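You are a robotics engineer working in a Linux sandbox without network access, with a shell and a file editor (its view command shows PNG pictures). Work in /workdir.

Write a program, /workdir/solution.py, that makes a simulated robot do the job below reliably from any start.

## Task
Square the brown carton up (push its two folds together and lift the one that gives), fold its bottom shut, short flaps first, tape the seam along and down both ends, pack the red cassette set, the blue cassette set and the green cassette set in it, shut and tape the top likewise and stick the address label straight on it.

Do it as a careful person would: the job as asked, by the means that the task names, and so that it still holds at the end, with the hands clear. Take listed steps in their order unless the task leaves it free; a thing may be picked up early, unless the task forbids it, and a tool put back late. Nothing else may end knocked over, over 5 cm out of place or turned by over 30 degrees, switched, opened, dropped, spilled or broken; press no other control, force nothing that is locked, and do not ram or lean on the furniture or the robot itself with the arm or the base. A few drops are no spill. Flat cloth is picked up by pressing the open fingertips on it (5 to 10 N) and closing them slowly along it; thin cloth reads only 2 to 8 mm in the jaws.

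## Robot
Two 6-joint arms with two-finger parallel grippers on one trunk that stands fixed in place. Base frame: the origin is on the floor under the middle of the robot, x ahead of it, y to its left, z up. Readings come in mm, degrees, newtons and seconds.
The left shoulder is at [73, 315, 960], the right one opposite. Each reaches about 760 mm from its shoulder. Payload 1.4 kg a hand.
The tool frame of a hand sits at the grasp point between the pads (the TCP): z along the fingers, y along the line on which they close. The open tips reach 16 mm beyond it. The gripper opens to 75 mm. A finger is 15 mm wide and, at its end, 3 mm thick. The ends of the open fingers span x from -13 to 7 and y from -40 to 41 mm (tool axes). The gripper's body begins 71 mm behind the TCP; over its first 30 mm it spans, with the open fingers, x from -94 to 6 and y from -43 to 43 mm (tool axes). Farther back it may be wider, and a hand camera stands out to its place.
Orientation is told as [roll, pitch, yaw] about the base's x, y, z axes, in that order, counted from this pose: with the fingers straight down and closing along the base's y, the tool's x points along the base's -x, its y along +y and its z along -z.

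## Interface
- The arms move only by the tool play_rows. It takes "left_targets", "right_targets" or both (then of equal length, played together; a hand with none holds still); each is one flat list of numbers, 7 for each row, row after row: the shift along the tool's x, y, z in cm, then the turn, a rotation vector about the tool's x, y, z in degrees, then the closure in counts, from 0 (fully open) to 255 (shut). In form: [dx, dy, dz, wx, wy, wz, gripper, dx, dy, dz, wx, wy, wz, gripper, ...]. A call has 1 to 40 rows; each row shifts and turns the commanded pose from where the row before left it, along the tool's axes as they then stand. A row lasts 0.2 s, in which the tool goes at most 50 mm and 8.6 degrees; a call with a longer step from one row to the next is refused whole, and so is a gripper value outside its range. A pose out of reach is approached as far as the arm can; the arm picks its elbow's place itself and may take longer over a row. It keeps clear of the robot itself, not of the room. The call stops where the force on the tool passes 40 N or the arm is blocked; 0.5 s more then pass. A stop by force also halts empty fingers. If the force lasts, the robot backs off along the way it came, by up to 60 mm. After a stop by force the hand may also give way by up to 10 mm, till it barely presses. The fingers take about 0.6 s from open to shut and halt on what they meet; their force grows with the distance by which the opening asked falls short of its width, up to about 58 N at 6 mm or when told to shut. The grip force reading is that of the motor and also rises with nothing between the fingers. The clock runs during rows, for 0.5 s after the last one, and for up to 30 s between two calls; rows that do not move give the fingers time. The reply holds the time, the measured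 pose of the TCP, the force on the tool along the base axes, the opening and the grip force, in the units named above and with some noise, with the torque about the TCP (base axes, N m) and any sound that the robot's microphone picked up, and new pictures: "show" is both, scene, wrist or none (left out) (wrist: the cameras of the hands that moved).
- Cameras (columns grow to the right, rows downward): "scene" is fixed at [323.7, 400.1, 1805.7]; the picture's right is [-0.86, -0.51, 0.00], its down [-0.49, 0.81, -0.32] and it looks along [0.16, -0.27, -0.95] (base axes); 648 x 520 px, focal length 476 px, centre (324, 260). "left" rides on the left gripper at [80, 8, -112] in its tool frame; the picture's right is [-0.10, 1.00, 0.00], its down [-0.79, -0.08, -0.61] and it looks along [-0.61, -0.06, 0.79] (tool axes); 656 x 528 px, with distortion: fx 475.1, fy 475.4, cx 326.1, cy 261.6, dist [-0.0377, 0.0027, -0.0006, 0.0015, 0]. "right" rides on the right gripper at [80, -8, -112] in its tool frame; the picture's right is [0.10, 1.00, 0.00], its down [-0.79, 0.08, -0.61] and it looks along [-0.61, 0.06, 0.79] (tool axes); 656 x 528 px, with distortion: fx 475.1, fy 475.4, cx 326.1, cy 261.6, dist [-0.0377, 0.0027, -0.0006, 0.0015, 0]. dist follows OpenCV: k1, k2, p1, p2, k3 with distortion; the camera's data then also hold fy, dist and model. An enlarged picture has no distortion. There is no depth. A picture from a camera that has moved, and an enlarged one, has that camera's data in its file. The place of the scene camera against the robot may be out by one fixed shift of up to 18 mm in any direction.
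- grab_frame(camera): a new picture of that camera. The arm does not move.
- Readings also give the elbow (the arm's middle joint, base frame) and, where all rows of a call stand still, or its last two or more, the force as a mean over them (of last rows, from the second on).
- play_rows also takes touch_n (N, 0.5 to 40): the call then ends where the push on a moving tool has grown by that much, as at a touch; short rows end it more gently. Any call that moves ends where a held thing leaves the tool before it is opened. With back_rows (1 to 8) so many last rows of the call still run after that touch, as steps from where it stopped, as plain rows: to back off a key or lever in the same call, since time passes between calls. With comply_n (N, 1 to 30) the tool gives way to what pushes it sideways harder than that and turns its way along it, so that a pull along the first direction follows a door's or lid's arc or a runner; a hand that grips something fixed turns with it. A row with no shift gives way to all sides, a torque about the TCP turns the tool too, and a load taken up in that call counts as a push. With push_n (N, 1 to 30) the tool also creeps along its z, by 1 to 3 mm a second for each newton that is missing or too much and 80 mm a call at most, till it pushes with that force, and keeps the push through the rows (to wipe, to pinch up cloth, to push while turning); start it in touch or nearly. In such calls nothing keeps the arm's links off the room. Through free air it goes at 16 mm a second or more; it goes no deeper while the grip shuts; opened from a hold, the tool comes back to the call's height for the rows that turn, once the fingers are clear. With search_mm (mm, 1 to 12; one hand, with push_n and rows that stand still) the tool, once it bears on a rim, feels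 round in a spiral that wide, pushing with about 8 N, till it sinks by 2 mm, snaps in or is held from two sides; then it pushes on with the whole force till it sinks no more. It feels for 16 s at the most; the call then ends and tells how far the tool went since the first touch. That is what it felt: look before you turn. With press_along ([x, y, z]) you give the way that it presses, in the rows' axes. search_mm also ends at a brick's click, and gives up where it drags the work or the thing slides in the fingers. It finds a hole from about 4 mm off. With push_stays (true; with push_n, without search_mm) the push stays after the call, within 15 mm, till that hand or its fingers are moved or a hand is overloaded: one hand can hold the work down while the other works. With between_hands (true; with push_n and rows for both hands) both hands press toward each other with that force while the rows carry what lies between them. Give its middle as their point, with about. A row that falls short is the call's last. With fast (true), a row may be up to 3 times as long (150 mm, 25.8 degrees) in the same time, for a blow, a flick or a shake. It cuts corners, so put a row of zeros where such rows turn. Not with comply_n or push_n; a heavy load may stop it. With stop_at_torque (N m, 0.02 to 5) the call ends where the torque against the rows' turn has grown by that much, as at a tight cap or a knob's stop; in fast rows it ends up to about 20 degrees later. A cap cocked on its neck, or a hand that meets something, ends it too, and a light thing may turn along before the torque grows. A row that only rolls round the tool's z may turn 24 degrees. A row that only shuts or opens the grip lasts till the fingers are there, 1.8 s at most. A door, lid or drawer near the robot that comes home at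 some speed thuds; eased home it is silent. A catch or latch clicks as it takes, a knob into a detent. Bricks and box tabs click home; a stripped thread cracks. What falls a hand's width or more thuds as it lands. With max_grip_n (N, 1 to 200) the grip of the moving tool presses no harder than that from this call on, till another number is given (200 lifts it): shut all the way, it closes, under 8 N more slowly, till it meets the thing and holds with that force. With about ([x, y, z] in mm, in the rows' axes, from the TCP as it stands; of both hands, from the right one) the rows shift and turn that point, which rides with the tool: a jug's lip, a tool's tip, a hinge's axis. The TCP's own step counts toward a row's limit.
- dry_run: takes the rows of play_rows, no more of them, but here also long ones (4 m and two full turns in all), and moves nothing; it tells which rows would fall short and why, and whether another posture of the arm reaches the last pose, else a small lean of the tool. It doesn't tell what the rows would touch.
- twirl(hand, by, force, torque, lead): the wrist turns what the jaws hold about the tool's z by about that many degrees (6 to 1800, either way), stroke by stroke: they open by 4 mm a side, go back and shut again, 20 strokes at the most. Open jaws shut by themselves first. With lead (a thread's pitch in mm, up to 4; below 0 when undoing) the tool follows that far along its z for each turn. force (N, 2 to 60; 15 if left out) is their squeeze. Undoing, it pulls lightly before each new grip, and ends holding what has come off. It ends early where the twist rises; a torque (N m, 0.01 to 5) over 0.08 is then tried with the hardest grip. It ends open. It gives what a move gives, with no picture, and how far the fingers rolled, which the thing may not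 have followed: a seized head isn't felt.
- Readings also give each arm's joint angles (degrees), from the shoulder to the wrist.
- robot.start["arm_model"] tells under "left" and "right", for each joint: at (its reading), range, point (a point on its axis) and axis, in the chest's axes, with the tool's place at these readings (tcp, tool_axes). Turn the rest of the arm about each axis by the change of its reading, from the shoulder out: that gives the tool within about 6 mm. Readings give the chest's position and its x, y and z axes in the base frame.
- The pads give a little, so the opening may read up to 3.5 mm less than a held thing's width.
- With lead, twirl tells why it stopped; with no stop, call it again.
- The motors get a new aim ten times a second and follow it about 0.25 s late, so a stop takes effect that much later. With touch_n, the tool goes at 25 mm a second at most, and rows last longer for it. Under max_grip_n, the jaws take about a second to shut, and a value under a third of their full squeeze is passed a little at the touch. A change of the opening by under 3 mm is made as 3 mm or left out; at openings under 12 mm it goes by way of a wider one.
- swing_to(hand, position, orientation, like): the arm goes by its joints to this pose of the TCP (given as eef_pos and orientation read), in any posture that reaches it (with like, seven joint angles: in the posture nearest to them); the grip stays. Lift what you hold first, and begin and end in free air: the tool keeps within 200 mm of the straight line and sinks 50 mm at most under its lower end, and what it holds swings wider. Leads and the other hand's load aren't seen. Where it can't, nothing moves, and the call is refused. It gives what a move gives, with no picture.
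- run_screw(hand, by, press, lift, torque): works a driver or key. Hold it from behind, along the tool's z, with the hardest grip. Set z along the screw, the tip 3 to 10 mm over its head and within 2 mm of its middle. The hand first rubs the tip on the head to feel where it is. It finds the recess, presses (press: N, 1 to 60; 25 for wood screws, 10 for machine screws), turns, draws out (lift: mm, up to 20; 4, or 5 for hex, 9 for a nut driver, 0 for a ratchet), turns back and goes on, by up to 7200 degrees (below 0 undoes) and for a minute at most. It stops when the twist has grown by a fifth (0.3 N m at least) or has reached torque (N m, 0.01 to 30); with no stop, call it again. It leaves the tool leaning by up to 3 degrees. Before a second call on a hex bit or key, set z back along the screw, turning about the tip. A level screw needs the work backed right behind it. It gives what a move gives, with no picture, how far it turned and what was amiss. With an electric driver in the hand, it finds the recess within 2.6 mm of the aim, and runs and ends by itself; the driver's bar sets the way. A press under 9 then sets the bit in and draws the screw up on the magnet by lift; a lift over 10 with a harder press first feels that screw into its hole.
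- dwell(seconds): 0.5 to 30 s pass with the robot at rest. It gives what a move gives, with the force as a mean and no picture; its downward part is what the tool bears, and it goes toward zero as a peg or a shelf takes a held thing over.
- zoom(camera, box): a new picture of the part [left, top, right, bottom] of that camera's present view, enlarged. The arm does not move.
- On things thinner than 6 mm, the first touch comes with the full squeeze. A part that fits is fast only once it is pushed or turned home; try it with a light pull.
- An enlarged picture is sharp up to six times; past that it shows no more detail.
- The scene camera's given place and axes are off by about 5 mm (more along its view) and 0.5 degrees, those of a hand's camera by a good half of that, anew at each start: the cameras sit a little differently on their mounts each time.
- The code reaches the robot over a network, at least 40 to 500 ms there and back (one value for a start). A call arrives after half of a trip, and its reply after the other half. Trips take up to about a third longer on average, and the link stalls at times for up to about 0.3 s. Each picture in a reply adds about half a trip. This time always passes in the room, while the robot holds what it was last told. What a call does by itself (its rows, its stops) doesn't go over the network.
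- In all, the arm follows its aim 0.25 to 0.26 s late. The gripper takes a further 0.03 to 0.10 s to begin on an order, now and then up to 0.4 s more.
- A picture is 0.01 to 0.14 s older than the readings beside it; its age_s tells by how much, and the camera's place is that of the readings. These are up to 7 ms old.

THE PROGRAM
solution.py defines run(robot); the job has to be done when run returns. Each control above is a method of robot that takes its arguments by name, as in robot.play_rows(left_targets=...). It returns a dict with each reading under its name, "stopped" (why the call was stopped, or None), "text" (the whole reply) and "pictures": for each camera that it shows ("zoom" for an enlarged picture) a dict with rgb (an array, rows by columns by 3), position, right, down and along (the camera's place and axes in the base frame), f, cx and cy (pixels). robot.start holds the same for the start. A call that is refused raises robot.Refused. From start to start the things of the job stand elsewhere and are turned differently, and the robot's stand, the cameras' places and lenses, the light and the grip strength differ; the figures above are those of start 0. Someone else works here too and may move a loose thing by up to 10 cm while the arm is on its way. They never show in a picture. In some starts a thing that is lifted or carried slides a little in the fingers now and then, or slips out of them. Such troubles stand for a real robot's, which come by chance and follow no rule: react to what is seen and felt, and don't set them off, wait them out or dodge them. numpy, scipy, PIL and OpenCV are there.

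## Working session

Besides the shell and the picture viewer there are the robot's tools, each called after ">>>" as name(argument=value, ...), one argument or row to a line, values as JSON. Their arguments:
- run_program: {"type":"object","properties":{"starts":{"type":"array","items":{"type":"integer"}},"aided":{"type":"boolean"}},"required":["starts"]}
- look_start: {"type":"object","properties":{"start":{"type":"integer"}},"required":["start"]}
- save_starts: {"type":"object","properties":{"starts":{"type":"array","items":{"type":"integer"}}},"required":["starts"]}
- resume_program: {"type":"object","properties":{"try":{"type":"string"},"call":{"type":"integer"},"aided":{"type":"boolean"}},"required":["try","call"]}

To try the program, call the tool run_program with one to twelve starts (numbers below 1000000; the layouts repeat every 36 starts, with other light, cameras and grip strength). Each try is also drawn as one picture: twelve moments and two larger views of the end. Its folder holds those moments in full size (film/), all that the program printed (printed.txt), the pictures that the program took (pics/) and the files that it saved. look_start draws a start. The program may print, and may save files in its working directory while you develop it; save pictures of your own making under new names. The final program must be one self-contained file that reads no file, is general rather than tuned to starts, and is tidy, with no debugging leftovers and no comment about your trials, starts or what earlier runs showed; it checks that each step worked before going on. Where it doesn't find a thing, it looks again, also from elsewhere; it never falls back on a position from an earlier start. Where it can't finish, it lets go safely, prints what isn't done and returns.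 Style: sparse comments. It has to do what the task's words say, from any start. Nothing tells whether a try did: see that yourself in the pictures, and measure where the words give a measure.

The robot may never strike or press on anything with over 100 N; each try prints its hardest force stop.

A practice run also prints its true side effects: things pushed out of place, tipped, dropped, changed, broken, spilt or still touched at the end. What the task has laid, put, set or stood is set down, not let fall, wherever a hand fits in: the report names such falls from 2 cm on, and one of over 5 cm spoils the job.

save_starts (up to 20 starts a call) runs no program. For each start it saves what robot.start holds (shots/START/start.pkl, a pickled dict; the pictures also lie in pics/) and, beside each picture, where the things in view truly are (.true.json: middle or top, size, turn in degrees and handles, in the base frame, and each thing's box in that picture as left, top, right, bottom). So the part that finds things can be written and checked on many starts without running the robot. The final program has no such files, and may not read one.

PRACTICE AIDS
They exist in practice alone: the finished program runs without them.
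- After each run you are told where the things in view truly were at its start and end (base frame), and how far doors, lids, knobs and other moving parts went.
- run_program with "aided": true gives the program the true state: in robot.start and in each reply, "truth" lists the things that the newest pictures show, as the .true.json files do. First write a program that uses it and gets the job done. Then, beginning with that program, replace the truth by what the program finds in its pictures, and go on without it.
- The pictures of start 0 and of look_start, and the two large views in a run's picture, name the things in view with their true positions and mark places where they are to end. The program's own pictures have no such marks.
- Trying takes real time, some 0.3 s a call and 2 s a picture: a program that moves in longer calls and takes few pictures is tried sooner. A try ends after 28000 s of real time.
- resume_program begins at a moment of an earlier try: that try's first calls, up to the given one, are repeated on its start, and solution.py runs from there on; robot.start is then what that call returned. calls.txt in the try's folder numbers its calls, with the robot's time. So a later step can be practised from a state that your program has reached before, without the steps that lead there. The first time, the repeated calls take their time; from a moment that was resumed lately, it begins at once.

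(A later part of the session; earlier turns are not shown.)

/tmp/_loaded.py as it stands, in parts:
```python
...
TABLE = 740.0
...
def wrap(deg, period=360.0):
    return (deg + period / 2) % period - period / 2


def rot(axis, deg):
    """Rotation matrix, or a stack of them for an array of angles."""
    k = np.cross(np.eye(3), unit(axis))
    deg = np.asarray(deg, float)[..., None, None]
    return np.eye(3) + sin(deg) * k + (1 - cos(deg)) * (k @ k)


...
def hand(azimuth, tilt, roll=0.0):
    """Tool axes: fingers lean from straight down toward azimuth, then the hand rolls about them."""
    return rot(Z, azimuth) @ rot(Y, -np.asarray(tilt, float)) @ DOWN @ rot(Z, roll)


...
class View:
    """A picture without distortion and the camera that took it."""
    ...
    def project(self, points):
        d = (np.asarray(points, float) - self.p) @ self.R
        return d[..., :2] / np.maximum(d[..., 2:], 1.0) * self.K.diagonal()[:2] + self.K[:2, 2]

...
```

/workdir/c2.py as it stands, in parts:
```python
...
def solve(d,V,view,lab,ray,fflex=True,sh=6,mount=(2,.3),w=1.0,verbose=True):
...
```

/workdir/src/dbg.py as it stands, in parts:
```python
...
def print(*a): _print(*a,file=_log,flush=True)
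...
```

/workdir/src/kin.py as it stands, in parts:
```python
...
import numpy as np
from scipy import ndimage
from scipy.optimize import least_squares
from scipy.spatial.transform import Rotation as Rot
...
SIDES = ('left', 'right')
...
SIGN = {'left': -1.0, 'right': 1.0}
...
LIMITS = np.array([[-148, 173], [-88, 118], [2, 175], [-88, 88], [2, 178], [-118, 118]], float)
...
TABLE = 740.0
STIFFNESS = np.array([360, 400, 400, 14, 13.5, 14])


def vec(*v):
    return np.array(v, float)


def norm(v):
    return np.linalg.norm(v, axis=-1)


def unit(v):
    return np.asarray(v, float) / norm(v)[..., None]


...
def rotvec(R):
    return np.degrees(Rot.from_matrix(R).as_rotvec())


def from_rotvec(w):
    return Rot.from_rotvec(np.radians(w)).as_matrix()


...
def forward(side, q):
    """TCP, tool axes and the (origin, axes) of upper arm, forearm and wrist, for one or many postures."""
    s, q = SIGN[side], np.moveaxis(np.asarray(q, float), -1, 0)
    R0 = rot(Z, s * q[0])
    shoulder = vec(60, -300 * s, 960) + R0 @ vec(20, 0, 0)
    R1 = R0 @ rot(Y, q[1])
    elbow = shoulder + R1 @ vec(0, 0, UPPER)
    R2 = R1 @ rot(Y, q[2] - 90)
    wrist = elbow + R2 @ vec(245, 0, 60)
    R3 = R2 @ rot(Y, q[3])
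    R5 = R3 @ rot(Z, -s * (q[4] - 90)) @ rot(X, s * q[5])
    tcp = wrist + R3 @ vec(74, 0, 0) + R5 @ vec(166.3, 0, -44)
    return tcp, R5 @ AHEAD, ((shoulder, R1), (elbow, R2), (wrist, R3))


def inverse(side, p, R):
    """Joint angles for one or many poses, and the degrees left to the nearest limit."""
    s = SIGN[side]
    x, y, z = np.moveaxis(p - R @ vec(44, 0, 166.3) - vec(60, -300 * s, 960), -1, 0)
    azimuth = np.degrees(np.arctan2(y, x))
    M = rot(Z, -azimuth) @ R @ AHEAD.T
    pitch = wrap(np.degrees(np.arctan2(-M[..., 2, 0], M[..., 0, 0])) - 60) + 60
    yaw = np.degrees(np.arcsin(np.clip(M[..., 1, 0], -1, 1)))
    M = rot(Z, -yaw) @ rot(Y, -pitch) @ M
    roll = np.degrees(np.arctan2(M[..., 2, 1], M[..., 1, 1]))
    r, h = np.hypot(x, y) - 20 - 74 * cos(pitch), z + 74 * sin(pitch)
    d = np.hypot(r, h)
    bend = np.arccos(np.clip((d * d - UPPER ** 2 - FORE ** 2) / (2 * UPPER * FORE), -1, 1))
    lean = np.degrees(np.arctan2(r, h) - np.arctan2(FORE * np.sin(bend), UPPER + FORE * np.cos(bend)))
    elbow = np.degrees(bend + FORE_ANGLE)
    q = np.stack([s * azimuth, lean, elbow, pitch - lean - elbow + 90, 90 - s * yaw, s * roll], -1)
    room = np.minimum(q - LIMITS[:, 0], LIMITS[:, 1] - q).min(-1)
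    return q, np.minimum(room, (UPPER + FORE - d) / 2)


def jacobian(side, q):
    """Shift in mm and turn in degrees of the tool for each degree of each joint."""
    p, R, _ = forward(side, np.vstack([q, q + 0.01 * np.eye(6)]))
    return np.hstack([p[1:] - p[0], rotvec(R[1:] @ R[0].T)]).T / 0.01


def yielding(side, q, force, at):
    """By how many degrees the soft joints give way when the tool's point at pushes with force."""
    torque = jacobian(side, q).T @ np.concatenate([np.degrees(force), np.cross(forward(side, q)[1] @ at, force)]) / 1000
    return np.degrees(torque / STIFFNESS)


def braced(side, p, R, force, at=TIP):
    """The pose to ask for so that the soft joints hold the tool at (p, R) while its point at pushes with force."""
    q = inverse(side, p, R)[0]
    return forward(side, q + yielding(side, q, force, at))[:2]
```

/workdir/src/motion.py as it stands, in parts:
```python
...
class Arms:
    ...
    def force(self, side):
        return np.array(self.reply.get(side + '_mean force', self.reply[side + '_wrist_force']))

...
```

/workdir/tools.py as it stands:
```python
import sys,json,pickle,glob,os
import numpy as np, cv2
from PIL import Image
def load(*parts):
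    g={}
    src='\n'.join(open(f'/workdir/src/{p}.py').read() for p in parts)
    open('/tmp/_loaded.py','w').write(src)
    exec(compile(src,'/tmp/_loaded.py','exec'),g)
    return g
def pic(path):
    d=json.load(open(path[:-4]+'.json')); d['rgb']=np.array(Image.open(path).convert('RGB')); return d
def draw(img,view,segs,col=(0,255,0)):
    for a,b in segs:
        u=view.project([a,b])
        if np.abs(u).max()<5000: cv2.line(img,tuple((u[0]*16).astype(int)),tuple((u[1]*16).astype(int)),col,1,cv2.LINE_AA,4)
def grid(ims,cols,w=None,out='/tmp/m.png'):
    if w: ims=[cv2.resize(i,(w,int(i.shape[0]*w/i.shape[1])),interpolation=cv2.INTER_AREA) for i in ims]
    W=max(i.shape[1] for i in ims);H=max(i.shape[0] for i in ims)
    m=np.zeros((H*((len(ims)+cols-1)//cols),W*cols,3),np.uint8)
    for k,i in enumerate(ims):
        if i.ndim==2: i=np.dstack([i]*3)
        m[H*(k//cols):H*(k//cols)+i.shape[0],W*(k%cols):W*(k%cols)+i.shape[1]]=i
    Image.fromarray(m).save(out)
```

```bash
cd /workdir; cp -r src src_ctx5; python3 - <<'EOF'
import re
s=open('src/kin.py').read()
s=s.replace("from scipy import ndimage\n","from scipy import linalg, ndimage, sparse\n")
s=s.replace("""STIFFNESS = np.array([360, 400, 400, 14, 13.5, 14])
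""","""STIFFNESS = np.array([360, 400, 400, 14, 13.5, 14])
FLEX = np.array([0, 0.13, 0, 0.45, 0.7, 0.6])
HAND_WEIGHT = 9.0 * Z, np.array([-30, 0, -100.0])
# What the survey finds: the error of each joint's reading and of each arm's foot.
ZERO = {side: np.zeros(6) for side in SIDES}
FOOT = {side: np.zeros(3) for side in SIDES}
""")
s=s.replace("shoulder = vec(60, -300 * s, 960) + R0","shoulder = vec(60, -300 * s, 960) + FOOT[side] + R0")
s=s.replace("- vec(60, -300 * s, 960), -1, 0)","- vec(60, -300 * s, 960) - FOOT[side], -1, 0)")
s=s.replace("room = np.minimum(q - LIMITS[:, 0], LIMITS[:, 1] - q).min(-1)","room = np.minimum(q - ZERO[side] - LIMITS[:, 0], LIMITS[:, 1] + ZERO[side] - q).min(-1)")
a=s.index("def yielding"); b=s.index("def braced")
s=s[:a]+'''def torques(side, q, force, at):
    """The joints' torques with which the tool's point at pushes with force."""
    return jacobian(side, q).T @ np.concatenate([np.degrees(force), np.cross(forward(side, q)[1] @ at, force)]) / 1000


def yielding(side, q, force, at):
    """By how many degrees the soft joints give way under that push."""
    return np.degrees(torques(side, q, force, at) / STIFFNESS)


def droop(side, q, weight=None):
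    """What weight bends the joints by beyond their readings."""
    return -FLEX * sum(torques(side, q, *w) for w in (HAND_WEIGHT, weight) if w is not None)


'''+s[b:]
open('src/kin.py','w').write(s)
EOF
cat > src/calib.py <<'EOF'
def features(view):
    """Rays in the camera's axes, pixels and descriptors of the marks on bright things."""
    grey = cv2.cvtColor(view.rgb, cv2.COLOR_RGB2GRAY)
    bright = ndimage.maximum_filter(grey, 9) > 0.55 * np.percentile(grey, 97)
    keys, codes = cv2.SIFT_create(1500, contrastThreshold=0.02).detectAndCompute(grey, bright.astype(np.uint8))
    pixels = np.array([k.pt for k in keys]).reshape(-1, 2) - 0.25
    codes = np.sqrt(codes / codes.sum(1, keepdims=True)) if keys else np.zeros((0, 128))
    return unit(view.rays(pixels)) @ view.R, pixels, codes


def matches(a, b, marks_a, marks_b):
    """Index pairs of the marks on one flat thing that views a and b share."""
    (rays_a, pixels_a, codes_a), (rays_b, pixels_b, codes_b) = marks_a, marks_b
    if min(len(codes_a), len(codes_b)) < 15 or norm(a.p - b.p) < 30:
        return np.zeros((0, 2), int)
    apart = np.sqrt(np.maximum(2 - 2 * codes_a @ codes_b.T, 0))
    i, j, nearest = np.arange(len(apart)), apart.argmin(1), np.partition(apart, 1, 1)
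    wa, wb = rays_a @ a.R.T, rays_b[j] @ b.R.T
    skew = np.abs(np.cross(wa, wb) @ (b.p - a.p)) / np.maximum(*(norm(np.cross(w, b.p - a.p)) for w in (wa, wb)))
    keep = (nearest[:, 0] < 0.8 * nearest[:, 1]) & (apart.argmin(0)[j] == i) & (skew < 0.2) & (norm(pixels_a - pixels_b[j]) > 4)
    pairs = np.column_stack([i, j])[keep]
    if len(pairs) >= 15:
        pairs = pairs[cv2.findHomography(pixels_a[pairs[:, 0]], pixels_b[pairs[:, 1]], cv2.RANSAC, 1.5)[1].ravel() > 0]
    return pairs if len(pairs) >= 12 else pairs[:0]


def tracks(views, cameras, least=3):
    """For each mark that several cameras saw, its ray from each of them, or zeros."""
    marks = [features(v) for v in views]
    first = np.cumsum([0] + [len(m[0]) for m in marks])
    links = np.concatenate([matches(views[i], views[j], marks[i], marks[j]) + first[[i, j]]
                            for i, j in itertools.combinations(range(len(views)), 2)])
    graph = sparse.coo_matrix((np.ones(len(links)), links.T), (first[-1], first[-1]))
    count, track = sparse.csgraph.connected_components(graph, directed=False)
    rays = np.zeros((count, max(cameras) + 1, 3))
    rays[track, np.repeat(cameras, np.diff(first))] = np.concatenate([m[0] for m in marks])
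    return rays[rays.any(-1).sum(1) >= least]


def intersect(p, R, rays, trust):
    """The points where the tracks' rays meet, and the projections across those rays."""
    w = (R @ rays[..., None])[..., 0]
    across = np.eye(3) - w[..., None] * w[..., None, :]
    weighted = trust[..., None, None] * across
    spread = np.linalg.inv(weighted.sum(1) + 1e-9 * np.eye(3))
    return (spread @ (weighted @ p[..., None]).sum(1))[..., 0], spread, w, across


def adjust(place, sigma, rays):
    """Bundle adjustment: the values, each within its sigma, for which the cameras place(values) agree."""
    seen = rays.any(-1)
    values, trust = np.zeros(len(sigma)), seen * 1.0
    for scale in np.r_[np.geomspace(60, 0.6, 14), 0.6, 0.6] / 475:
        p, R = place(values)
        for _ in range(2):
            points = intersect(p, R, rays, trust)[0]
            depth = np.maximum(norm(points[:, None] - p), 100)
            miss = norm((points[:, None] - p) / depth[..., None] - (R @ rays[..., None])[..., 0])
            trust = seen / (1 + (miss / scale) ** 2) ** 2 / (depth * max(scale / 8, 0.4 / 475)) ** 2
        points, spread, w, across = intersect(p, R, rays, trust)
        J = np.concatenate([-across, np.radians(depth)[..., None, None] * np.cross(np.eye(3), w[..., None, :])], -1)
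        weighted = trust[..., None, None] * np.swapaxes(J, -1, -2)
        slope = (weighted @ (points[:, None] - p)[..., None]).sum(0).ravel()
        coupled = weighted.reshape(len(rays), -1, 3)
        H = linalg.block_diag(*(weighted @ J).sum(0)) - np.tensordot(coupled @ spread, coupled, ([0, 2], [0, 2]))
        moved = (place(values + 1e-3 * step) for step in np.diag(sigma))
        G = np.array([np.hstack([q - p, rotvec(Q @ np.swapaxes(R, 1, 2))]).ravel() / 1e-3 for q, Q in moved])
        values = values - sigma * np.linalg.solve(G @ H @ G.T + np.eye(len(sigma)), G @ slope + values / sigma)
    return values, points, seen & (miss < 1 / 475)


def calibrate(scenes, views):
    """Finds the errors of the joints, the feet and the cameras' mounts from marks seen in many postures.

    Returns them by camera, the marks' places and how many marks each camera had a share in."""
    rays = tracks(scenes + views, [0] * len(scenes) + list(range(1, len(views) + 1)))
    groups = {s: [i for i, v in enumerate(views) if v.source == s] for s in SIDES}
    q, offsets, turns = (np.array(x) for x in zip(*[(v.joints + droop(v.source, v.joints), *v.mount) for v in views]))

    def place(values):
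        p, R = np.zeros((len(views) + 1, 3)), np.zeros((len(views) + 1, 3, 3))
        p[0], R[0] = scenes[0].p + values[:3], scenes[0].R @ from_rotvec(values[3:6])
        for (side, group), e in zip(groups.items(), values[6:36].reshape(2, 15)):
            tcp, axes, _ = forward(side, q[group] + e[6:12])
            own = values[36:].reshape(-1, 6)[group]
            p[1:][group] = tcp + e[12:] + (axes @ (offsets[group] + e[:3])[..., None])[..., 0] + own[:, :3]
            R[1:][group] = axes @ turns[group] @ from_rotvec(e[3:6] + own[:, 3:])
        return p, R

    arm = np.repeat((2, 0.3, 1, 2.5, 2), 3)
    sigma = np.r_[np.repeat((10, 0.5), 3), arm, arm, np.tile(np.repeat((0.8, 0.12), 3), len(views))]
    values, points, used = adjust(place, sigma, rays)
    errors = dict(zip(('scene', *SIDES), np.split(values[:36], (6, 21))))
    return errors, points[used.sum(1) >= 3], used.sum(0), place(values)
EOF
cat > c6.py <<'EOF'
from tools import *
import time
globals().update(load('kin','space','cam','calib'))
np.set_printoptions(precision=2,suppress=True,linewidth=200)
def views(st):
    d=pickle.load(open(f'runs/053_start{st}/cal.pkl','rb')); V=[]
    for n,p,h,_ in d:
        v=View(p); v.source=n
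        if h is not None: v.joints=inverse(n,*h)[0]; v.mount=(v.p-h[0])@h[1],h[1].T@v.R
        V.append(v)
    return V,d
def tcp_err(e1,e2):
    rng=np.random.default_rng(0); out=[]
    for s in SIDES:
        P=rng.uniform((330,-100,760),(560,100,950),(300,3)); R=hand(rng.uniform(-60,60,300)+40*SIGN[s],rng.uniform(0,60,300),rng.uniform(-90,90,300)) 
        q,room=inverse(s,P,R); q=q[room>5]
        f=lambda e:forward(s,q+e[s][6:12])[0]+e[s][12:]
        out.append(f(e1)-f(e2))
    d=np.vstack(out); return d.mean(0),d.std(0)
if __name__=='__main__':
  for st in(13,2,7,24):
    V,d=views(st); t=time.time(); e,P,n,_=calibrate(V[:10],V[10:]); print(st,round(time.time()-t),len(P),n[0],e['scene']); print('  ',e['left']); print('  ',e['right'])
    pickle.dump((e,P,n,_),open(f'/tmp/E{st}.pkl','wb'))
    for k in(0,1):
        e2,P,n,_=calibrate(V[:10],V[10+k::2]); print('   half',*tcp_err(e,e2),n[0],e2['scene']-e['scene'])
EOF
python3 c6.py
```

```text
13 20 1501 461 [-5.15 -1.53  8.49 -0.36  0.75  0.43]
   [-3.49  0.04  2.6   0.08 -0.16 -0.13  0.07 -0.2   0.4   1.79 -1.87 -0.87 -0.63 -0.24 -2.11]
   [-1.23 -0.91  3.03 -0.32  0.03  0.08  0.09 -0.31  0.96  2.63  0.89 -0.63  0.77  0.21  1.7 ]
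   half [-0.57 -0.09 -1.2 ] [0.38 0.42 0.29] 386 [-2.67  1.04  1.48  0.03 -0.13  0.07]
   half [0.45 0.3  1.24] [0.56 0.38 0.22] 379 [ 0.83  0.35 -0.95  0.03  0.08  0.05]
2 21 1362 296 [26.08 -5.8   2.64  0.17 -1.09 -0.95]
   [ 0.65 -0.66 -0.76  0.52  0.02  0.   -0.74 -0.16 -0.16  0.42  1.01  3.26  3.7  -1.35 -1.04]
   [-0.49  1.05  0.9  -0.08  0.09  0.04  1.37 -0.68  0.53 -5.36  1.58  2.32 -4.75  1.59  0.93]
   half [-0.09 -0.25 -0.25] [0.34 0.23 0.59] 236 [-1.62  0.21 -0.5   0.06  0.08  0.05]
   half [0.06 2.3  0.2 ] [1.52 0.46 0.27] 264 [-2.82 -0.64  1.42 -0.13  0.18  0.18]
7 16 1141 410 [16.08 12.46  2.01 -0.34 -0.36 -0.68]
   [ 3.54  0.27 -6.06  0.07 -0.14 -0.11 -0.65 -0.37  0.39 -0.88 -1.23  0.14  1.3  -1.9  -2.37]
   [-2.67  0.72 -0.34 -0.19 -0.09 -0.13  0.43 -0.03  0.05 -3.    1.02 -0.6  -1.94  1.39  2.29]
   half [-0.37 -0.94 -2.4 ] [0.47 0.42 0.73] 307 [-4.58  1.08  0.17  0.19 -0.04  0.09]
   half [-0.05  2.01  1.77] [1.4  1.03 0.43] 313 [ 1.71  2.17 -2.55 -0.01  0.22  0.15]
24 18 1216 259 [ 7.06 -6.1   4.42 -0.61  0.91  0.79]
   [-4.8  -1.    1.92  0.12 -0.06  0.    0.79 -0.01 -0.03  0.77 -1.18 -0.44 -3.16 -0.62  0.96]
   [ 3.02 -0.87 -3.6   0.15 -0.01 -0.   -1.21 -0.19  0.5   4.77  0.19 -1.87  2.87  0.86 -1.14]
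   half [-0.12 -1.22  0.37] [0.72 0.2  0.29] 203 [-1.23  0.54  0.76 -0.09 -0.06 -0.16]
   half [-0.61 -1.05  0.16] [1.34 0.56 1.12] 164 [-2.81  2.18 -1.67  0.08 -0.26 -0.03]
```

```bash
cd /workdir; sed -i 's/np.repeat((10, 0.5), 3)/np.repeat((30, 3), 3)/' src/calib.py; python3 c6.py; cat shots/0/pics/000_scene.json; python3 - <<'EOF'
import pickle
d=pickle.load(open('/workdir/runs/053_start13/cal.pkl','rb'))
for i in (0,1,5,12,40): print({k:v for k,v in d[i][1].items() if k!='rgb'})
EOF
```

```text
13 21 1500 461 [-4.02 -1.97  9.07 -0.38  0.82  0.56]
   [-3.49  0.04  2.63  0.08 -0.16 -0.13  0.21 -0.19  0.38  1.8  -1.87 -0.87 -0.1  -0.24 -1.9 ]
   [-1.2  -0.9   2.91 -0.32  0.03  0.08 -0.04 -0.32  0.97  2.64  0.89 -0.63  0.07  0.19  1.8 ]
   half [-0.51  0.07 -1.28] [0.4  0.42 0.31] 386 [-2.8   1.02  1.65  0.03 -0.13  0.1 ]
   half [0.52 0.68 1.34] [0.66 0.39 0.23] 379 [ 1.44  0.16 -0.82  0.02  0.12  0.1 ]
2 23 1362 297 [35.99 -3.5   3.25  0.18 -1.63 -1.33]
   [ 0.72 -0.65 -0.94  0.52  0.02 -0.   -1.33 -0.17 -0.15  0.43  1.01  3.26  1.46 -1.29 -1.12]
   [-0.5   1.02  1.31 -0.08  0.08  0.04  1.96 -0.6   0.41 -5.32  1.58  2.31 -1.62  1.3   1.1 ]
   half [-0.14 -0.37 -0.17] [0.26 0.22 0.56] 237 [-0.34 -0.18 -0.54  0.08  0.01  0.04]
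   half [-0.02  2.14  0.15] [1.16 0.5  0.24] 264 [-1.68 -1.19  1.14 -0.1   0.13  0.16]
7 17 1141 410 [18.99 13.57  3.14 -0.45 -0.4  -0.92]
   [ 3.58  0.27 -6.14  0.07 -0.14 -0.11 -0.87 -0.36  0.4  -0.89 -1.23  0.15  0.59 -1.51 -2.42]
   [-2.73  0.72 -0.04 -0.19 -0.1  -0.13  0.68  0.03 -0.   -2.99  1.02 -0.6  -0.68  1.46  2.4 ]
   half [-0.39 -1.02 -2.36] [0.47 0.47 0.73] 307 [-3.67  0.87  0.73  0.15 -0.04  0.06]
   half [0.06 2.1  2.07] [1.32 1.11 0.44] 313 [ 3.63  3.12 -2.21 -0.09  0.27  0.17]
24 17 1216 259 [12.55 -8.2   5.01 -0.64  1.17  1.1 ]
   [-4.84 -0.99  2.04  0.12 -0.06  0.    1.18  0.02 -0.05  0.78 -1.17 -0.45 -1.24 -0.76  1.16]
   [ 3.02 -0.86 -3.8   0.15 -0.01 -0.   -1.59 -0.23  0.56  4.75  0.18 -1.85  1.18  0.8  -1.18]
   half [-0.05 -1.37  0.35] [0.71 0.21 0.31] 203 [-0.93  0.16  1.45 -0.13 -0.04 -0.19]
   half [-0.51 -1.05  0.17] [1.07 0.53 1.01] 164 [-2.41  2.18 -1.08  0.06 -0.22 -0.03]
{"position": [323.7, 400.1, 1805.7], "right": [-0.8574, -0.5146, 0.0], "down": [-0.4883, 0.8136, -0.3157], "along": [0.1624, -0.2707, -0.9489], "f": 475.5, "cx": 324.0, "cy": 260.0, "age_s": 0.077}{'position': array([ 193.1,  170.4, 1855.6]), 'right': array([-0.9613, -0.2754,  0.    ]), 'down': array([-0.2725,  0.9513, -0.1444]), 'along': array([ 0.0398, -0.1388, -0.9895]), 'f': 368.2, 'cx': 324.0, 'cy': 260.0, 'age_s': 0.065}
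{'position': array([ 193.1,  170.4, 1855.6]), 'right': array([-0.9613, -0.2754,  0.    ]), 'down': array([-0.2725,  0.9513, -0.1444]), 'along': array([ 0.0398, -0.1388, -0.9895]), 'f': 970.0, 'cx': 853.5, 'cy': 684.9, 'age_s': 0.082}
{'position': array([ 193.1,  170.4, 1855.6]), 'right': array([-0.9613, -0.2754,  0.    ]), 'down': array([-0.2725,  0.9513, -0.1444]), 'along': array([ 0.0398, -0.1388, -0.9895]), 'f': 966.0, 'cx': 325.3, 'cy': 261.3, 'age_s': 0.102}
{'position': array([ 476.8,  263.3, 1160.2]), 'right': array([ 0.6371, -0.131 ,  0.7596]), 'down': array([-0.6089, -0.6897,  0.3918]), 'along': array([ 0.4725, -0.7122, -0.5192]), 'f': 475.1, 'cx': 326.1, 'cy': 261.6, 'fy': 475.4, 'dist': array([-0.0377,  0.0027, -0.0006,  0.0015,  0.    ]), 'model': 'radial', 'age_s': 0.019}
{'position': array([ 235.8, -230.9, 1126.1]), 'right': array([-0.7926, -0.4879, -0.3659]), 'down': array([-0.5516,  0.8293,  0.089 ]), 'along': array([ 0.2601,  0.2724, -0.9264]), 'f': 475.1, 'cx': 326.1, 'cy': 261.6, 'fy': 475.4, 'dist': array([-0.0377,  0.0027, -0.0006,  0.0015,  0.    ]), 'model': 'radial', 'age_s': 0.024}
```

```bash
cd /workdir; sed -i 's/np.repeat((30, 3), 3)/np.repeat((10, 0.5), 3)/; s/arm = np.repeat((2, 0.3, 1, 2.5, 2), 3)/arm = np.repeat((2.5, 0.3, 0.7, 2.5, 5), 3)/' src/calib.py; cat > k1.py <<'EOF'
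from tools import *
globals().update(load('kin','space','cam'))
img=np.full((900,1800,3),255,np.uint8); L=[]
for st in range(36):
  for cam in('scene','left','right'):
    v=View(pic(f'shots/{st}/pics/000_{cam}.png'))
    g=np.array([(x,y,740) for x in range(330,620,10) for y in range(-500,600,10)]); u=v.project(g).round().astype(int)
    k=(u>=0).all(1)&(u<v.size).all(1)
    if cam!='scene': k&=u[:,1]<200
    if k.sum()<100: continue
    c=cv2.blur(v.rgb,(3,3))[u[k,1],u[k,0]].astype(float); c=c[c.min(1)>0.6*np.percentile(c.min(1),85)]; w=np.median(c,0)
    if cam=='scene': print(st,w,end='; ')
    px=cv2.blur(v.rgb,(2,2)).reshape(-1,3)[np.random.randint(0,v.size[0]*v.size[1],6000)]
    l=np.log((px+8.)/(w+8)); 
    if cam=='scene' or w.min()>90:
      for p,(a,b,c) in zip(px,l):
        col=np.clip(p/w*190,0,255).tolist()
        cv2.circle(img,(int(380+(a-b)*300),int(300-(c-b)*300)),1,col,-1)
        cv2.circle(img,(int(1350+(a-c)*220),int(250-b*250)),1,col,-1)
for i in np.arange(-1,1.6,.5):
    cv2.line(img,(int(380+i*300),0),(int(380+i*300),900),(0,0,0)); cv2.line(img,(0,int(300+i*300)),(900,int(300+i*300)),(0,0,0))
for i in np.arange(-2,2.1,.5): cv2.line(img,(int(1350+i*220),0),(int(1350+i*220),900),(0,0,0)); cv2.line(img,(900,int(250+i*250)),(1800,int(250+i*250)),(0,0,0))
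Image.fromarray(img).resize((1400,700)).save('/tmp/m.png')
EOF
python3 k1.py
```

```text
0 [143. 142. 127.]; 1 [159. 150. 129.]; 2 [161. 150. 127.]; 3 [165. 158. 139.]; 4 [156. 141. 122.]; 5 [185. 181. 165.]; 6 [156. 153. 135.]; 7 [148. 143. 125.]; 8 [149. 142. 126.]; 9 [141. 130. 112.]; 10 [171. 161. 143.]; 11 [155. 144. 128.]; 12 [136. 136. 128.]; 13 [161. 157. 137.]; 14 [161. 160. 150.]; 15 [154. 145. 129.]; 16 [145. 141. 126.]; 17 [149. 143. 129.]; 18 [187. 180. 164.]; 19 [161. 148. 125.]; 20 [148. 144. 131.]; 21 [148. 158. 153.]; 22 [146. 137. 123.]; 23 [166. 163. 150.]; 24 [158. 145. 126.]; 25 [159. 153. 144.]; 26 [145. 132. 111.]; 27 [161. 150. 128.]; 28 [193. 174. 154.]; 29 [149. 144. 137.]; 30 [170. 156. 138.]; 31 [191. 187. 171.]; 32 [163. 155. 143.]; 33 [148. 144. 128.]; 34 [187. 170. 145.]; 35 [213. 199. 178.]; 
```

View /tmp/m.png

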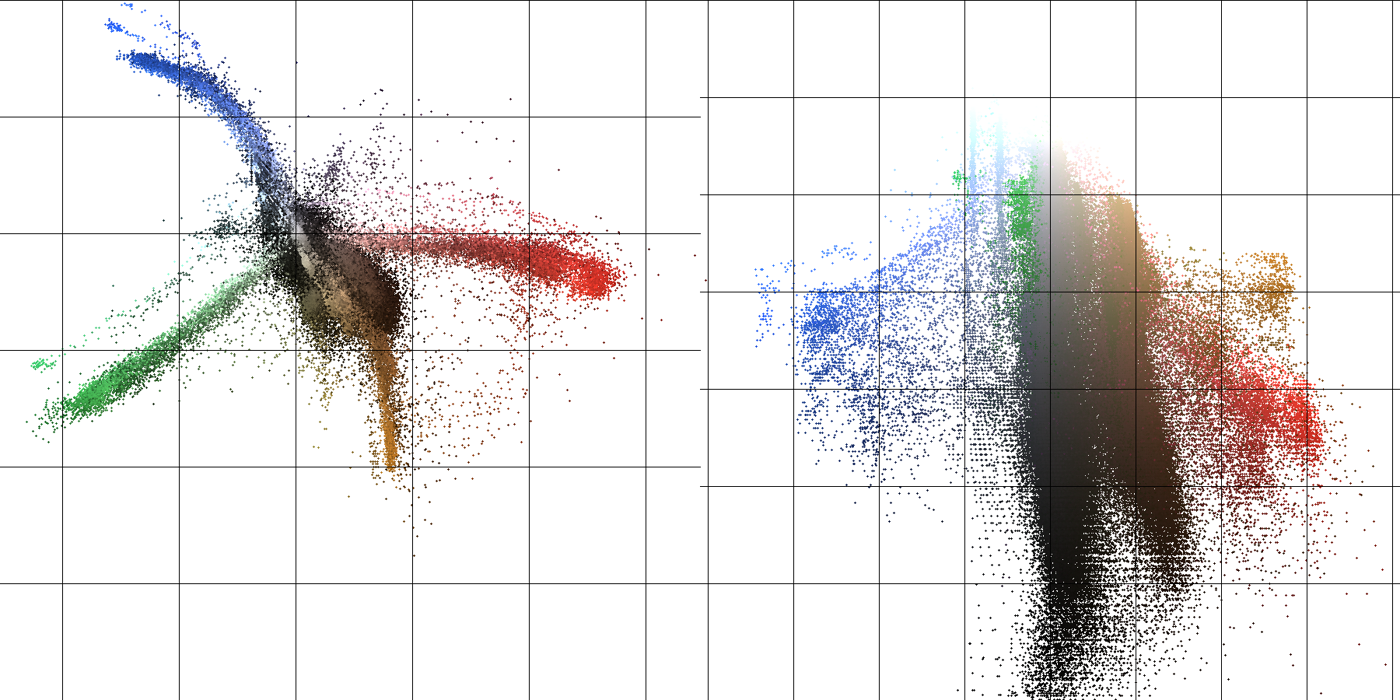

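```bash
cd /workdir; cat > g3.py <<'EOF'
from c6 import *
V,d=views(13); e,P,n,(p,R)=pickle.load(open('/tmp/E13.pkl','rb'))
ims=[V[4].rgb[100:420,80:560].copy()]
V2,d2=views(24); ims.append(V2[2].rgb); V3,_=views(2); ims+= [V3[8].rgb,V3[9].rgb]
grid(ims,2,700)
print(open('shots/28/pics/000_scene.true.json').read()[:1500])
EOF
python3 g3.py
```

```text
{"time_s": 0.0, "things": [{"name": "brown carton", "centre": [326.0, 65.0, 742.0], "size": [200.0, 96.0, 4.0], "yaw": -73.0, "tilt": 0, "foot_top_z": [740.0, 743.0]}, {"name": "cassette set", "centre": [435.0, 303.0, 776.0], "size": [112.0, 37.0, 72.0], "yaw": 23.0, "tilt": 0, "foot_top_z": [740.0, 812.0], "box": [76, 338, 140, 381]}, {"name": "brown carton inside", "top": [285.0, 53.0, 813.0], "size": [188.0, 128.0], "yaw": -73.0}, {"name": "cassette set", "centre": [272.0, 329.0, 776.0], "size": [112.0, 37.0, 72.0], "yaw": 89.0, "tilt": 0, "foot_top_z": [740.0, 812.0], "box": [105, 405, 183, 471]}, {"name": "cassette set", "centre": [454.0, 444.0, 776.0], "size": [112.0, 37.0, 72.0], "yaw": -175.0, "tilt": 0, "foot_top_z": [740.0, 812.0]}, {"name": "brown carton front bottom flap", "centre": [245.0, 41.0, 742.0], "handles": [[210.0, 65.0, 742.0]], "moves": "turns", "axis": [-0.28, 0.96, 0.0], "pivot": [279.0, 51.0, 742.0], "now": 0.0, "shut_open": [90.0, 0.0], "box": [244, 303, 331, 395]}, {"name": "brown carton left bottom flap", "centre": [240.0, 71.0, 748.0], "handles": [[221.0, 42.0, 749.0]], "moves": "turns", "axis": [0.28, -0.96, 0.03], "pivot": [275.0, 81.0, 748.0], "now": 0.0, "shut_open": [90.0, 0.0], "box": [239, 309, 312, 394]}, {"name": "brown carton back bottom flap", "centre": [285.0, -93.0, 751.0], "handles": [[268.0, -132.0, 751.0]], "moves": "turns", "axis": [0.28, -0.96, 0.0], "pivot": [319.0, -83.0, 751.0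], "now": 0.0, "shut_open": [90.0, 0.0], "box": [2
```

View /tmp/m.png

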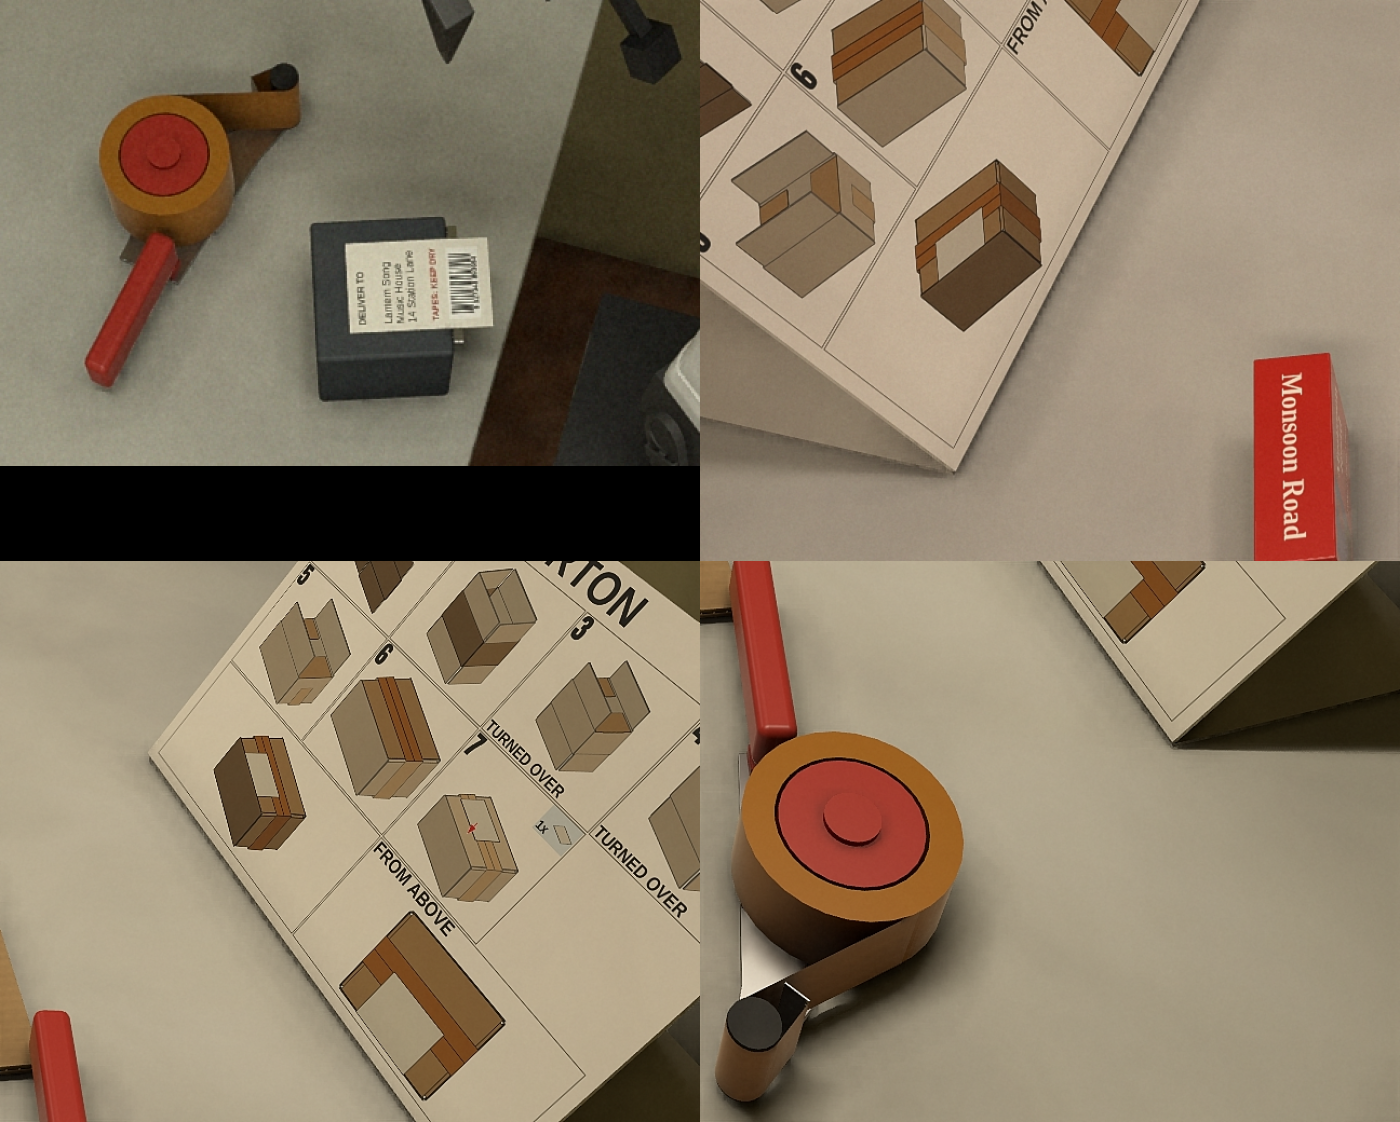

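```bash
cd /workdir; cat > src/cam.py <<'EOF'
# Hue, half its width, least and most saturation, least and most brightness, all against the table's grey.
COLOURS = {'red': (-8, 17, 0.25, 9, -2.2, 9), 'green': (-143, 25, 0.2, 9, -1.8, 9), 'blue': (120, 25, 0.25, 9, -1.6, 9),
           'card': (-58, 13, 0.22, 0.75, -1.4, 9), 'tape': (-66, 12, 0.68, 9, -1.7, 9),
           'dark': (0, 999, -9, 0.35, -9, -0.7), 'paper': (0, 999, -9, 0.2, -0.3, 9)}


def within(x, low, high, soft):
    return np.clip(np.minimum(x - low, high - x) / soft + 0.5, 0, 1)


class View:
    """A picture without distortion and the camera that took it."""

    def __init__(self, picture, source):
        self.source, self.rgb = source, np.ascontiguousarray(picture['rgb'])
        self.K = np.array([[picture['f'], 0, picture['cx'] - 0.5],
                           [0, picture.get('fy', picture['f']), picture['cy'] - 0.5], [0, 0, 1]])
        if picture.get('dist') is not None:
            self.rgb = cv2.undistort(self.rgb, self.K, np.array(picture['dist'], float))
        self.p = np.array(picture['position'], float)
        self.R = Rot.from_matrix(np.column_stack([picture[k] for k in ('right', 'down', 'along')])).as_matrix()
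        self.free = np.pad(np.ones(np.subtract(self.rgb.shape[:2], 8), np.float32), 4)
        self.white, self.masks = vec(150, 145, 130), {}

    def project(self, points):
        d = (np.asarray(points, float) - self.p) @ self.R
        return d[..., :2] / np.maximum(d[..., 2:], 1e-3) * self.K.diagonal()[:2] + self.K[:2, 2]

    def rays(self, pixels):
        xy = (np.asarray(pixels, float) - self.K[:2, 2]) / self.K.diagonal()[:2]
        return np.concatenate([xy, np.ones_like(xy[..., :1])], -1) @ self.R.T

    def sample(self, image, points):
        """The image's values at a grid of points in space; zero outside the picture."""
        return cv2.remap(image, np.clip(self.project(points), -9, 9999).astype(np.float32), None, cv2.INTER_LINEAR)

    def hide(self, balls):
        """Marks the part of the picture that a solid round these balls covers."""
        balls = balls[(balls[:, :3] - self.p) @ self.R[:, 2] > balls[:, 3] / 2 + 8]
        if len(balls):
            ring = rot(Z, np.arange(0, 360, 30)) @ X @ self.R.T
            pixels = self.project(balls[:, None, :3] + ring * (balls[:, 3:, None] * 1.1 + 2)).reshape(-1, 2)
            cv2.fillConvexPoly(self.free, cv2.convexHull(np.clip(pixels, -2e4, 2e4).astype(np.int32)), 0)

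    def tones(self):
        return np.log((cv2.GaussianBlur(self.rgb.astype(np.float32), (0, 0), 0.8) + 8) / (self.white + 8).astype(np.float32))

    def mask(self, colour):
        """How well each pixel has that colour, from 0 to 1."""
        if colour not in self.masks:
            r, g, b = np.moveaxis(self.tones(), -1, 0)
            hue, width, pale, rich, dim, bright = COLOURS[colour]
            self.masks[colour] = (within(wrap(np.degrees(np.arctan2(b - g, r - g)) - hue), -width, width, 8)
                                  * within(np.hypot(r - g, b - g), pale, rich, 0.12) * within(g, dim, bright, 0.3))
        return self.masks[colour]
EOF
cat > src/see.py <<'EOF'
def first_hit(eye, points, blocks, shrink=0.0):
    """How far along the way from the eye to each point the first block lies, as a fraction."""
    first = np.full(points.shape[:-1], np.inf)
    for block in blocks:
        half = np.maximum(block.size / 2 - shrink, 0.01)
        start, way = (eye - block.middle) @ block.axes, (points - eye) @ block.axes + 1e-9
        a, b = (-half - start) / way, (half - start) / way
        enter = np.minimum(a, b).max(-1)
        first = np.minimum(first, np.where((enter < np.maximum(a, b).min(-1)) & (enter > 0), enter, np.inf))
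    return first


def edge_samples(blocks, spacing):
    """Points along the blocks' edges: the block, the edge's axis and the place in units of the block's size."""
    rows = []
    for (b, block), axis in itertools.product(enumerate(blocks), range(3)):
        count = int(block.size[axis] / spacing)
        for t, corner in itertools.product(range(count), itertools.product((-0.5, 0.5), repeat=2)):
            rows.append((b, axis, *np.insert(corner, axis, (t + 0.5) / count - 0.5)))
    rows = np.array(rows)
    return rows[:, 0].astype(int), rows[:, 1].astype(int), rows[:, 2:]


def edge_points(blocks, samples):
    which, axis, place = samples
    middles, axes, sizes = (np.array([getattr(b, k) for b in blocks])[which] for k in ('middle', 'axes', 'size'))
    return middles + (axes @ (place * sizes)[..., None])[..., 0], axes[np.arange(len(which)), :, axis]


def edge_evidence(view, blocks, samples, colour, others, offsets):
    """For the edge points in sight: their indices, normals, whether they are on the outline, and how much
    the picture looks like their edge at each offset along the normal."""
    points, ways = edge_points(blocks, samples)
    sight = points - view.p
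    seen = (first_hit(view.p, points, blocks + others, 0.6) > 1) & (np.abs((unit(sight) * ways).sum(-1)) < 0.95)
    seen = np.flatnonzero(seen & (view.sample(view.free, points[None])[0] > 0.9))
    if not len(seen):
        return seen, np.zeros((0, 3)), np.zeros(0, bool), np.zeros((0, len(offsets)))
    points, normals = points[seen], unit(np.cross(sight, ways)[seen])
    pixel = norm(sight[seen])[:, None, None] / view.K[0, 0] * normals[:, None]
    line = points[:, None] + offsets[:, None] * normals[:, None]
    tones = view.tones()
    step = sum(view.sample(tones, line + pixel + ways[seen, None] * t) - view.sample(tones, line - pixel + ways[seen, None] * t)
               for t in (-1.5, 0, 1.5)) / 3
    strength = norm(step) + 2 * norm(step - step.mean(-1, keepdims=True))
    body = [np.isfinite(first_hit(view.p, points + s * 1.5 * normals, blocks))[:, None] for s in (-1, 1)]
    shown = [view.sample(view.mask(colour), line + s * 2.5 * pixel) for s in (-1, 1)]
    gate = np.prod([np.where(b, m, 1 - 0.6 * m) for b, m in zip(body, shown)], 0) * np.where(body[0] & body[1], 0.6, 1)
    return seen, normals, (body[0] ^ body[1])[:, 0], strength / (strength + 0.3) * gate * view.sample(view.free, line)


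def fit(shape, guess, sigma, views, colour, others=(), spacing=7.0):
    """The values near guess for which the edges of the blocks shape(values) lie on edges in the views.

    Also returns the share of the outline that the pictures bear out and the length of it in sight."""
    guess, sigma, random = np.array(guess, float), np.array(sigma, float), np.random.default_rng(0)
    samples, values = edge_samples(shape(guess), spacing), guess
    for spread in (1, 0.5, 0.2, 0.06):
        blocks = shape(values)
        points = edge_points(blocks, samples)[0]
        moves = np.array([edge_points(shape(values + 0.01 * s), samples)[0] - points for s in np.diag(sigma)]) * 100
        reach = 2 + 2 * spread * np.percentile(norm(norm(moves).T), 90)
        offsets = np.linspace(-reach, reach, 101)
        parts = [edge_evidence(v, blocks, samples, colour, list(others), offsets) for v in views]
        seen, normals, outline, evidence = map(np.concatenate, zip(*parts))
        if outline.sum() < 5:
            return guess, 0.0, 0.0
        slopes, rows = (moves[:, seen] * normals).sum(-1) * 50 / reach, np.arange(len(seen))
        best, scatter = np.zeros(len(guess)), np.full(len(guess), float(spread))
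        for width in (9, 7, 5, 3, 2, 1):
            smooth = ndimage.uniform_filter1d(ndimage.maximum_filter1d(evidence, width), width + 1 - width % 2)
            trials = best + scatter * random.normal(size=(300, len(guess)))
            score = smooth[rows, np.clip(np.rint(trials @ slopes).astype(int) + 50, 0, 100)].sum(1)
            elite = trials[np.argsort(norm(trials + (values - guess) / sigma) ** 2 * 0.5 - score)[:20]]
            best, scatter = elite.mean(0), elite.std(0) * 1.2 + 0.03 * spread
        values = values + best * sigma
    found = ndimage.maximum_filter1d(evidence, int(150 / reach) | 1)[rows, np.clip(np.rint(best @ slopes).astype(int) + 50, 0, 100)]
    return values, (found[outline] > 0.3).mean(), outline.sum() * spacing


CELL = 5.0
GROUND = np.stack(np.meshgrid(np.arange(150, 850, CELL), np.arange(-850, 750, CELL), [TABLE], indexing='ij'), -1)[:, :, 0]


def plan_of(views, colour, height, others=()):
    """For each cell of the table, how well the views agree on that colour at that height; nan where none sees it."""
    points, total, count = GROUND + Z * height, 0, 0
    for view in views:
        free = (view.sample(view.free, points) > 0.9) & (first_hit(view.p, points, others) > 1)
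        total, count = total + free * view.sample(view.mask(colour), points), count + free
    return total / np.where(count, count, np.nan)


def patch(yaw, size, offset=(0, 0), rim=15.0):
    """A template for plans: a rectangle against its surround."""
    half = np.ceil((norm(vec(*size)) / 2 + norm(vec(*offset)) + rim) / CELL)
    cells = np.stack(np.meshgrid(*[np.arange(-half, half + 1) * CELL] * 2, indexing='ij'), -1) @ rot(Z, yaw)[:2, :2]
    beyond = (np.abs(cells - offset) - np.divide(size, 2)).max(-1)
    inner, outer = beyond < 0, (beyond > 0) & (beyond < rim)
    return inner / inner.sum() - 0.7 * outer / outer.sum()


def locate(layers, yaws=range(0, 180, 6)):
    """The (x, y, yaw) at which the layers, each a plan with a patch's size and offset, match best; and how well."""
    scores = np.array([sum(cv2.filter2D(np.nan_to_num(plan, nan=0.15), -1, patch(yaw, *form)) for plan, *form in layers) for yaw in yaws])
    k, i, j = np.unravel_index(np.argmax(scores), scores.shape)
    return vec(*GROUND[i, j, :2], yaws[k]), scores.max() / len(layers)
EOF
python3 - <<'EOF'
import json
for t in json.load(open('/workdir/shots/13/pics/000_scene.true.json'))['things']:
    if 'carton' in t['name']: print({k:v for k,v in t.items() if k not in('box','moves','shut_open')})
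EOF
cat ex.py
```

```text
{'name': 'brown carton', 'centre': [487.0, 71.0, 742.0], 'size': [200.0, 96.0, 4.0], 'yaw': -88.0, 'tilt': 0, 'foot_top_z': [740.0, 743.0]}
{'name': 'brown carton inside', 'top': [444.0, 70.0, 813.0], 'size': [188.0, 128.0], 'yaw': -88.0}
{'name': 'brown carton back bottom flap', 'centre': [408.0, -72.0, 751.0], 'handles': [[382.0, -105.0, 751.0]], 'axis': [0.04, -1.0, 0.0], 'pivot': [444.0, -70.0, 751.0], 'now': 0.0}
{'name': 'brown carton front bottom flap', 'centre': [403.0, 68.0, 742.0], 'handles': [[374.0, 100.0, 742.0]], 'axis': [-0.04, 1.0, 0.0], 'pivot': [438.0, 70.0, 742.0], 'now': 0.0}
{'name': 'brown carton left bottom flap', 'centre': [406.0, 98.0, 748.0], 'handles': [[379.0, 75.0, 749.0]], 'axis': [0.04, -1.0, 0.03], 'pivot': [441.0, 100.0, 748.0], 'now': 0.0}
{'name': 'brown carton back wall', 'centre': [492.0, -68.0, 751.0], 'axis': [-1.0, -0.04, 0.0], 'pivot': [496.0, -168.0, 749.0], 'now': 178.0}
{'name': 'brown carton left wall', 'centre': [485.0, 102.0, 748.0], 'axis': [-1.0, -0.04, 0.0], 'pivot': [488.0, 32.0, 749.0], 'now': 2.0}
{'name': 'brown carton back top flap', 'centre': [576.0, -65.0, 751.0], 'handles': [[603.0, -64.0, 751.0]], 'axis': [-0.04, 1.0, 0.0], 'pivot': [540.0, -67.0, 751.0], 'now': 0.0}
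{'name': 'brown carton front top flap', 'centre': [570.0, 75.0, 742.0], 'handles': [[598.0, 76.0, 742.0]], 'axis': [0.04, -1.0, 0.0], 'pivot': [535.0, 73.0, 742.0], 'now': 0.0}
{'name': 'brown carton left top flap', 'centre': [565.0, 105.0, 748.0], 'handles': [[593.0, 106.0, 748.0]], 'axis': [-0.04, 1.0, -0.03], 'pivot': [530.0, 103.0, 748.0], 'now': 0.0}
from tools import *
G=load('kin','space','motion','box','steps','shut'); globals().update({k:v for k,v in G.items() if not k.startswith('__')})
np.set_printoptions(precision=1,suppress=True,linewidth=200)
NAMES=['U']*4+['F']*4+['Fw']+['W1','W2','W3']+['H%d'%i for i in range(12)]+['H2','M1','M2','M3']+['st']*4+['cam']+['f%d'%(i%10) for i in range(20)]
def explain(side,ps,Rs,w,blocks,step=3):
    q,room=inverse(side,ps,Rs); b=arm_balls(side,q,w)
    D=np.array([B.distance(b[...,:3])-b[...,3] for B in blocks])
    for i in list(range(0,len(ps)-1,step))+[len(ps)-1]:
        k,j=np.unravel_index(D[:,i].argmin(),D[:,i].shape); print(side[0],i,q[i].round().astype(int).tolist(),int(room[i]),'gap',int(D[k,i,j]),k,NAMES[j])
    return b
def apart(a,b):
    ra,rb=(c[...,3]+9*(np.arange(c.shape[-2])<12) for c in(a,b)); d=norm(a[:,None,:3]-b[None,:,:3])-ra[:,None]-rb; i,j=np.unravel_index(d.argmin(),d.shape); return int(d.min()),NAMES[i],NAMES[j]
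```

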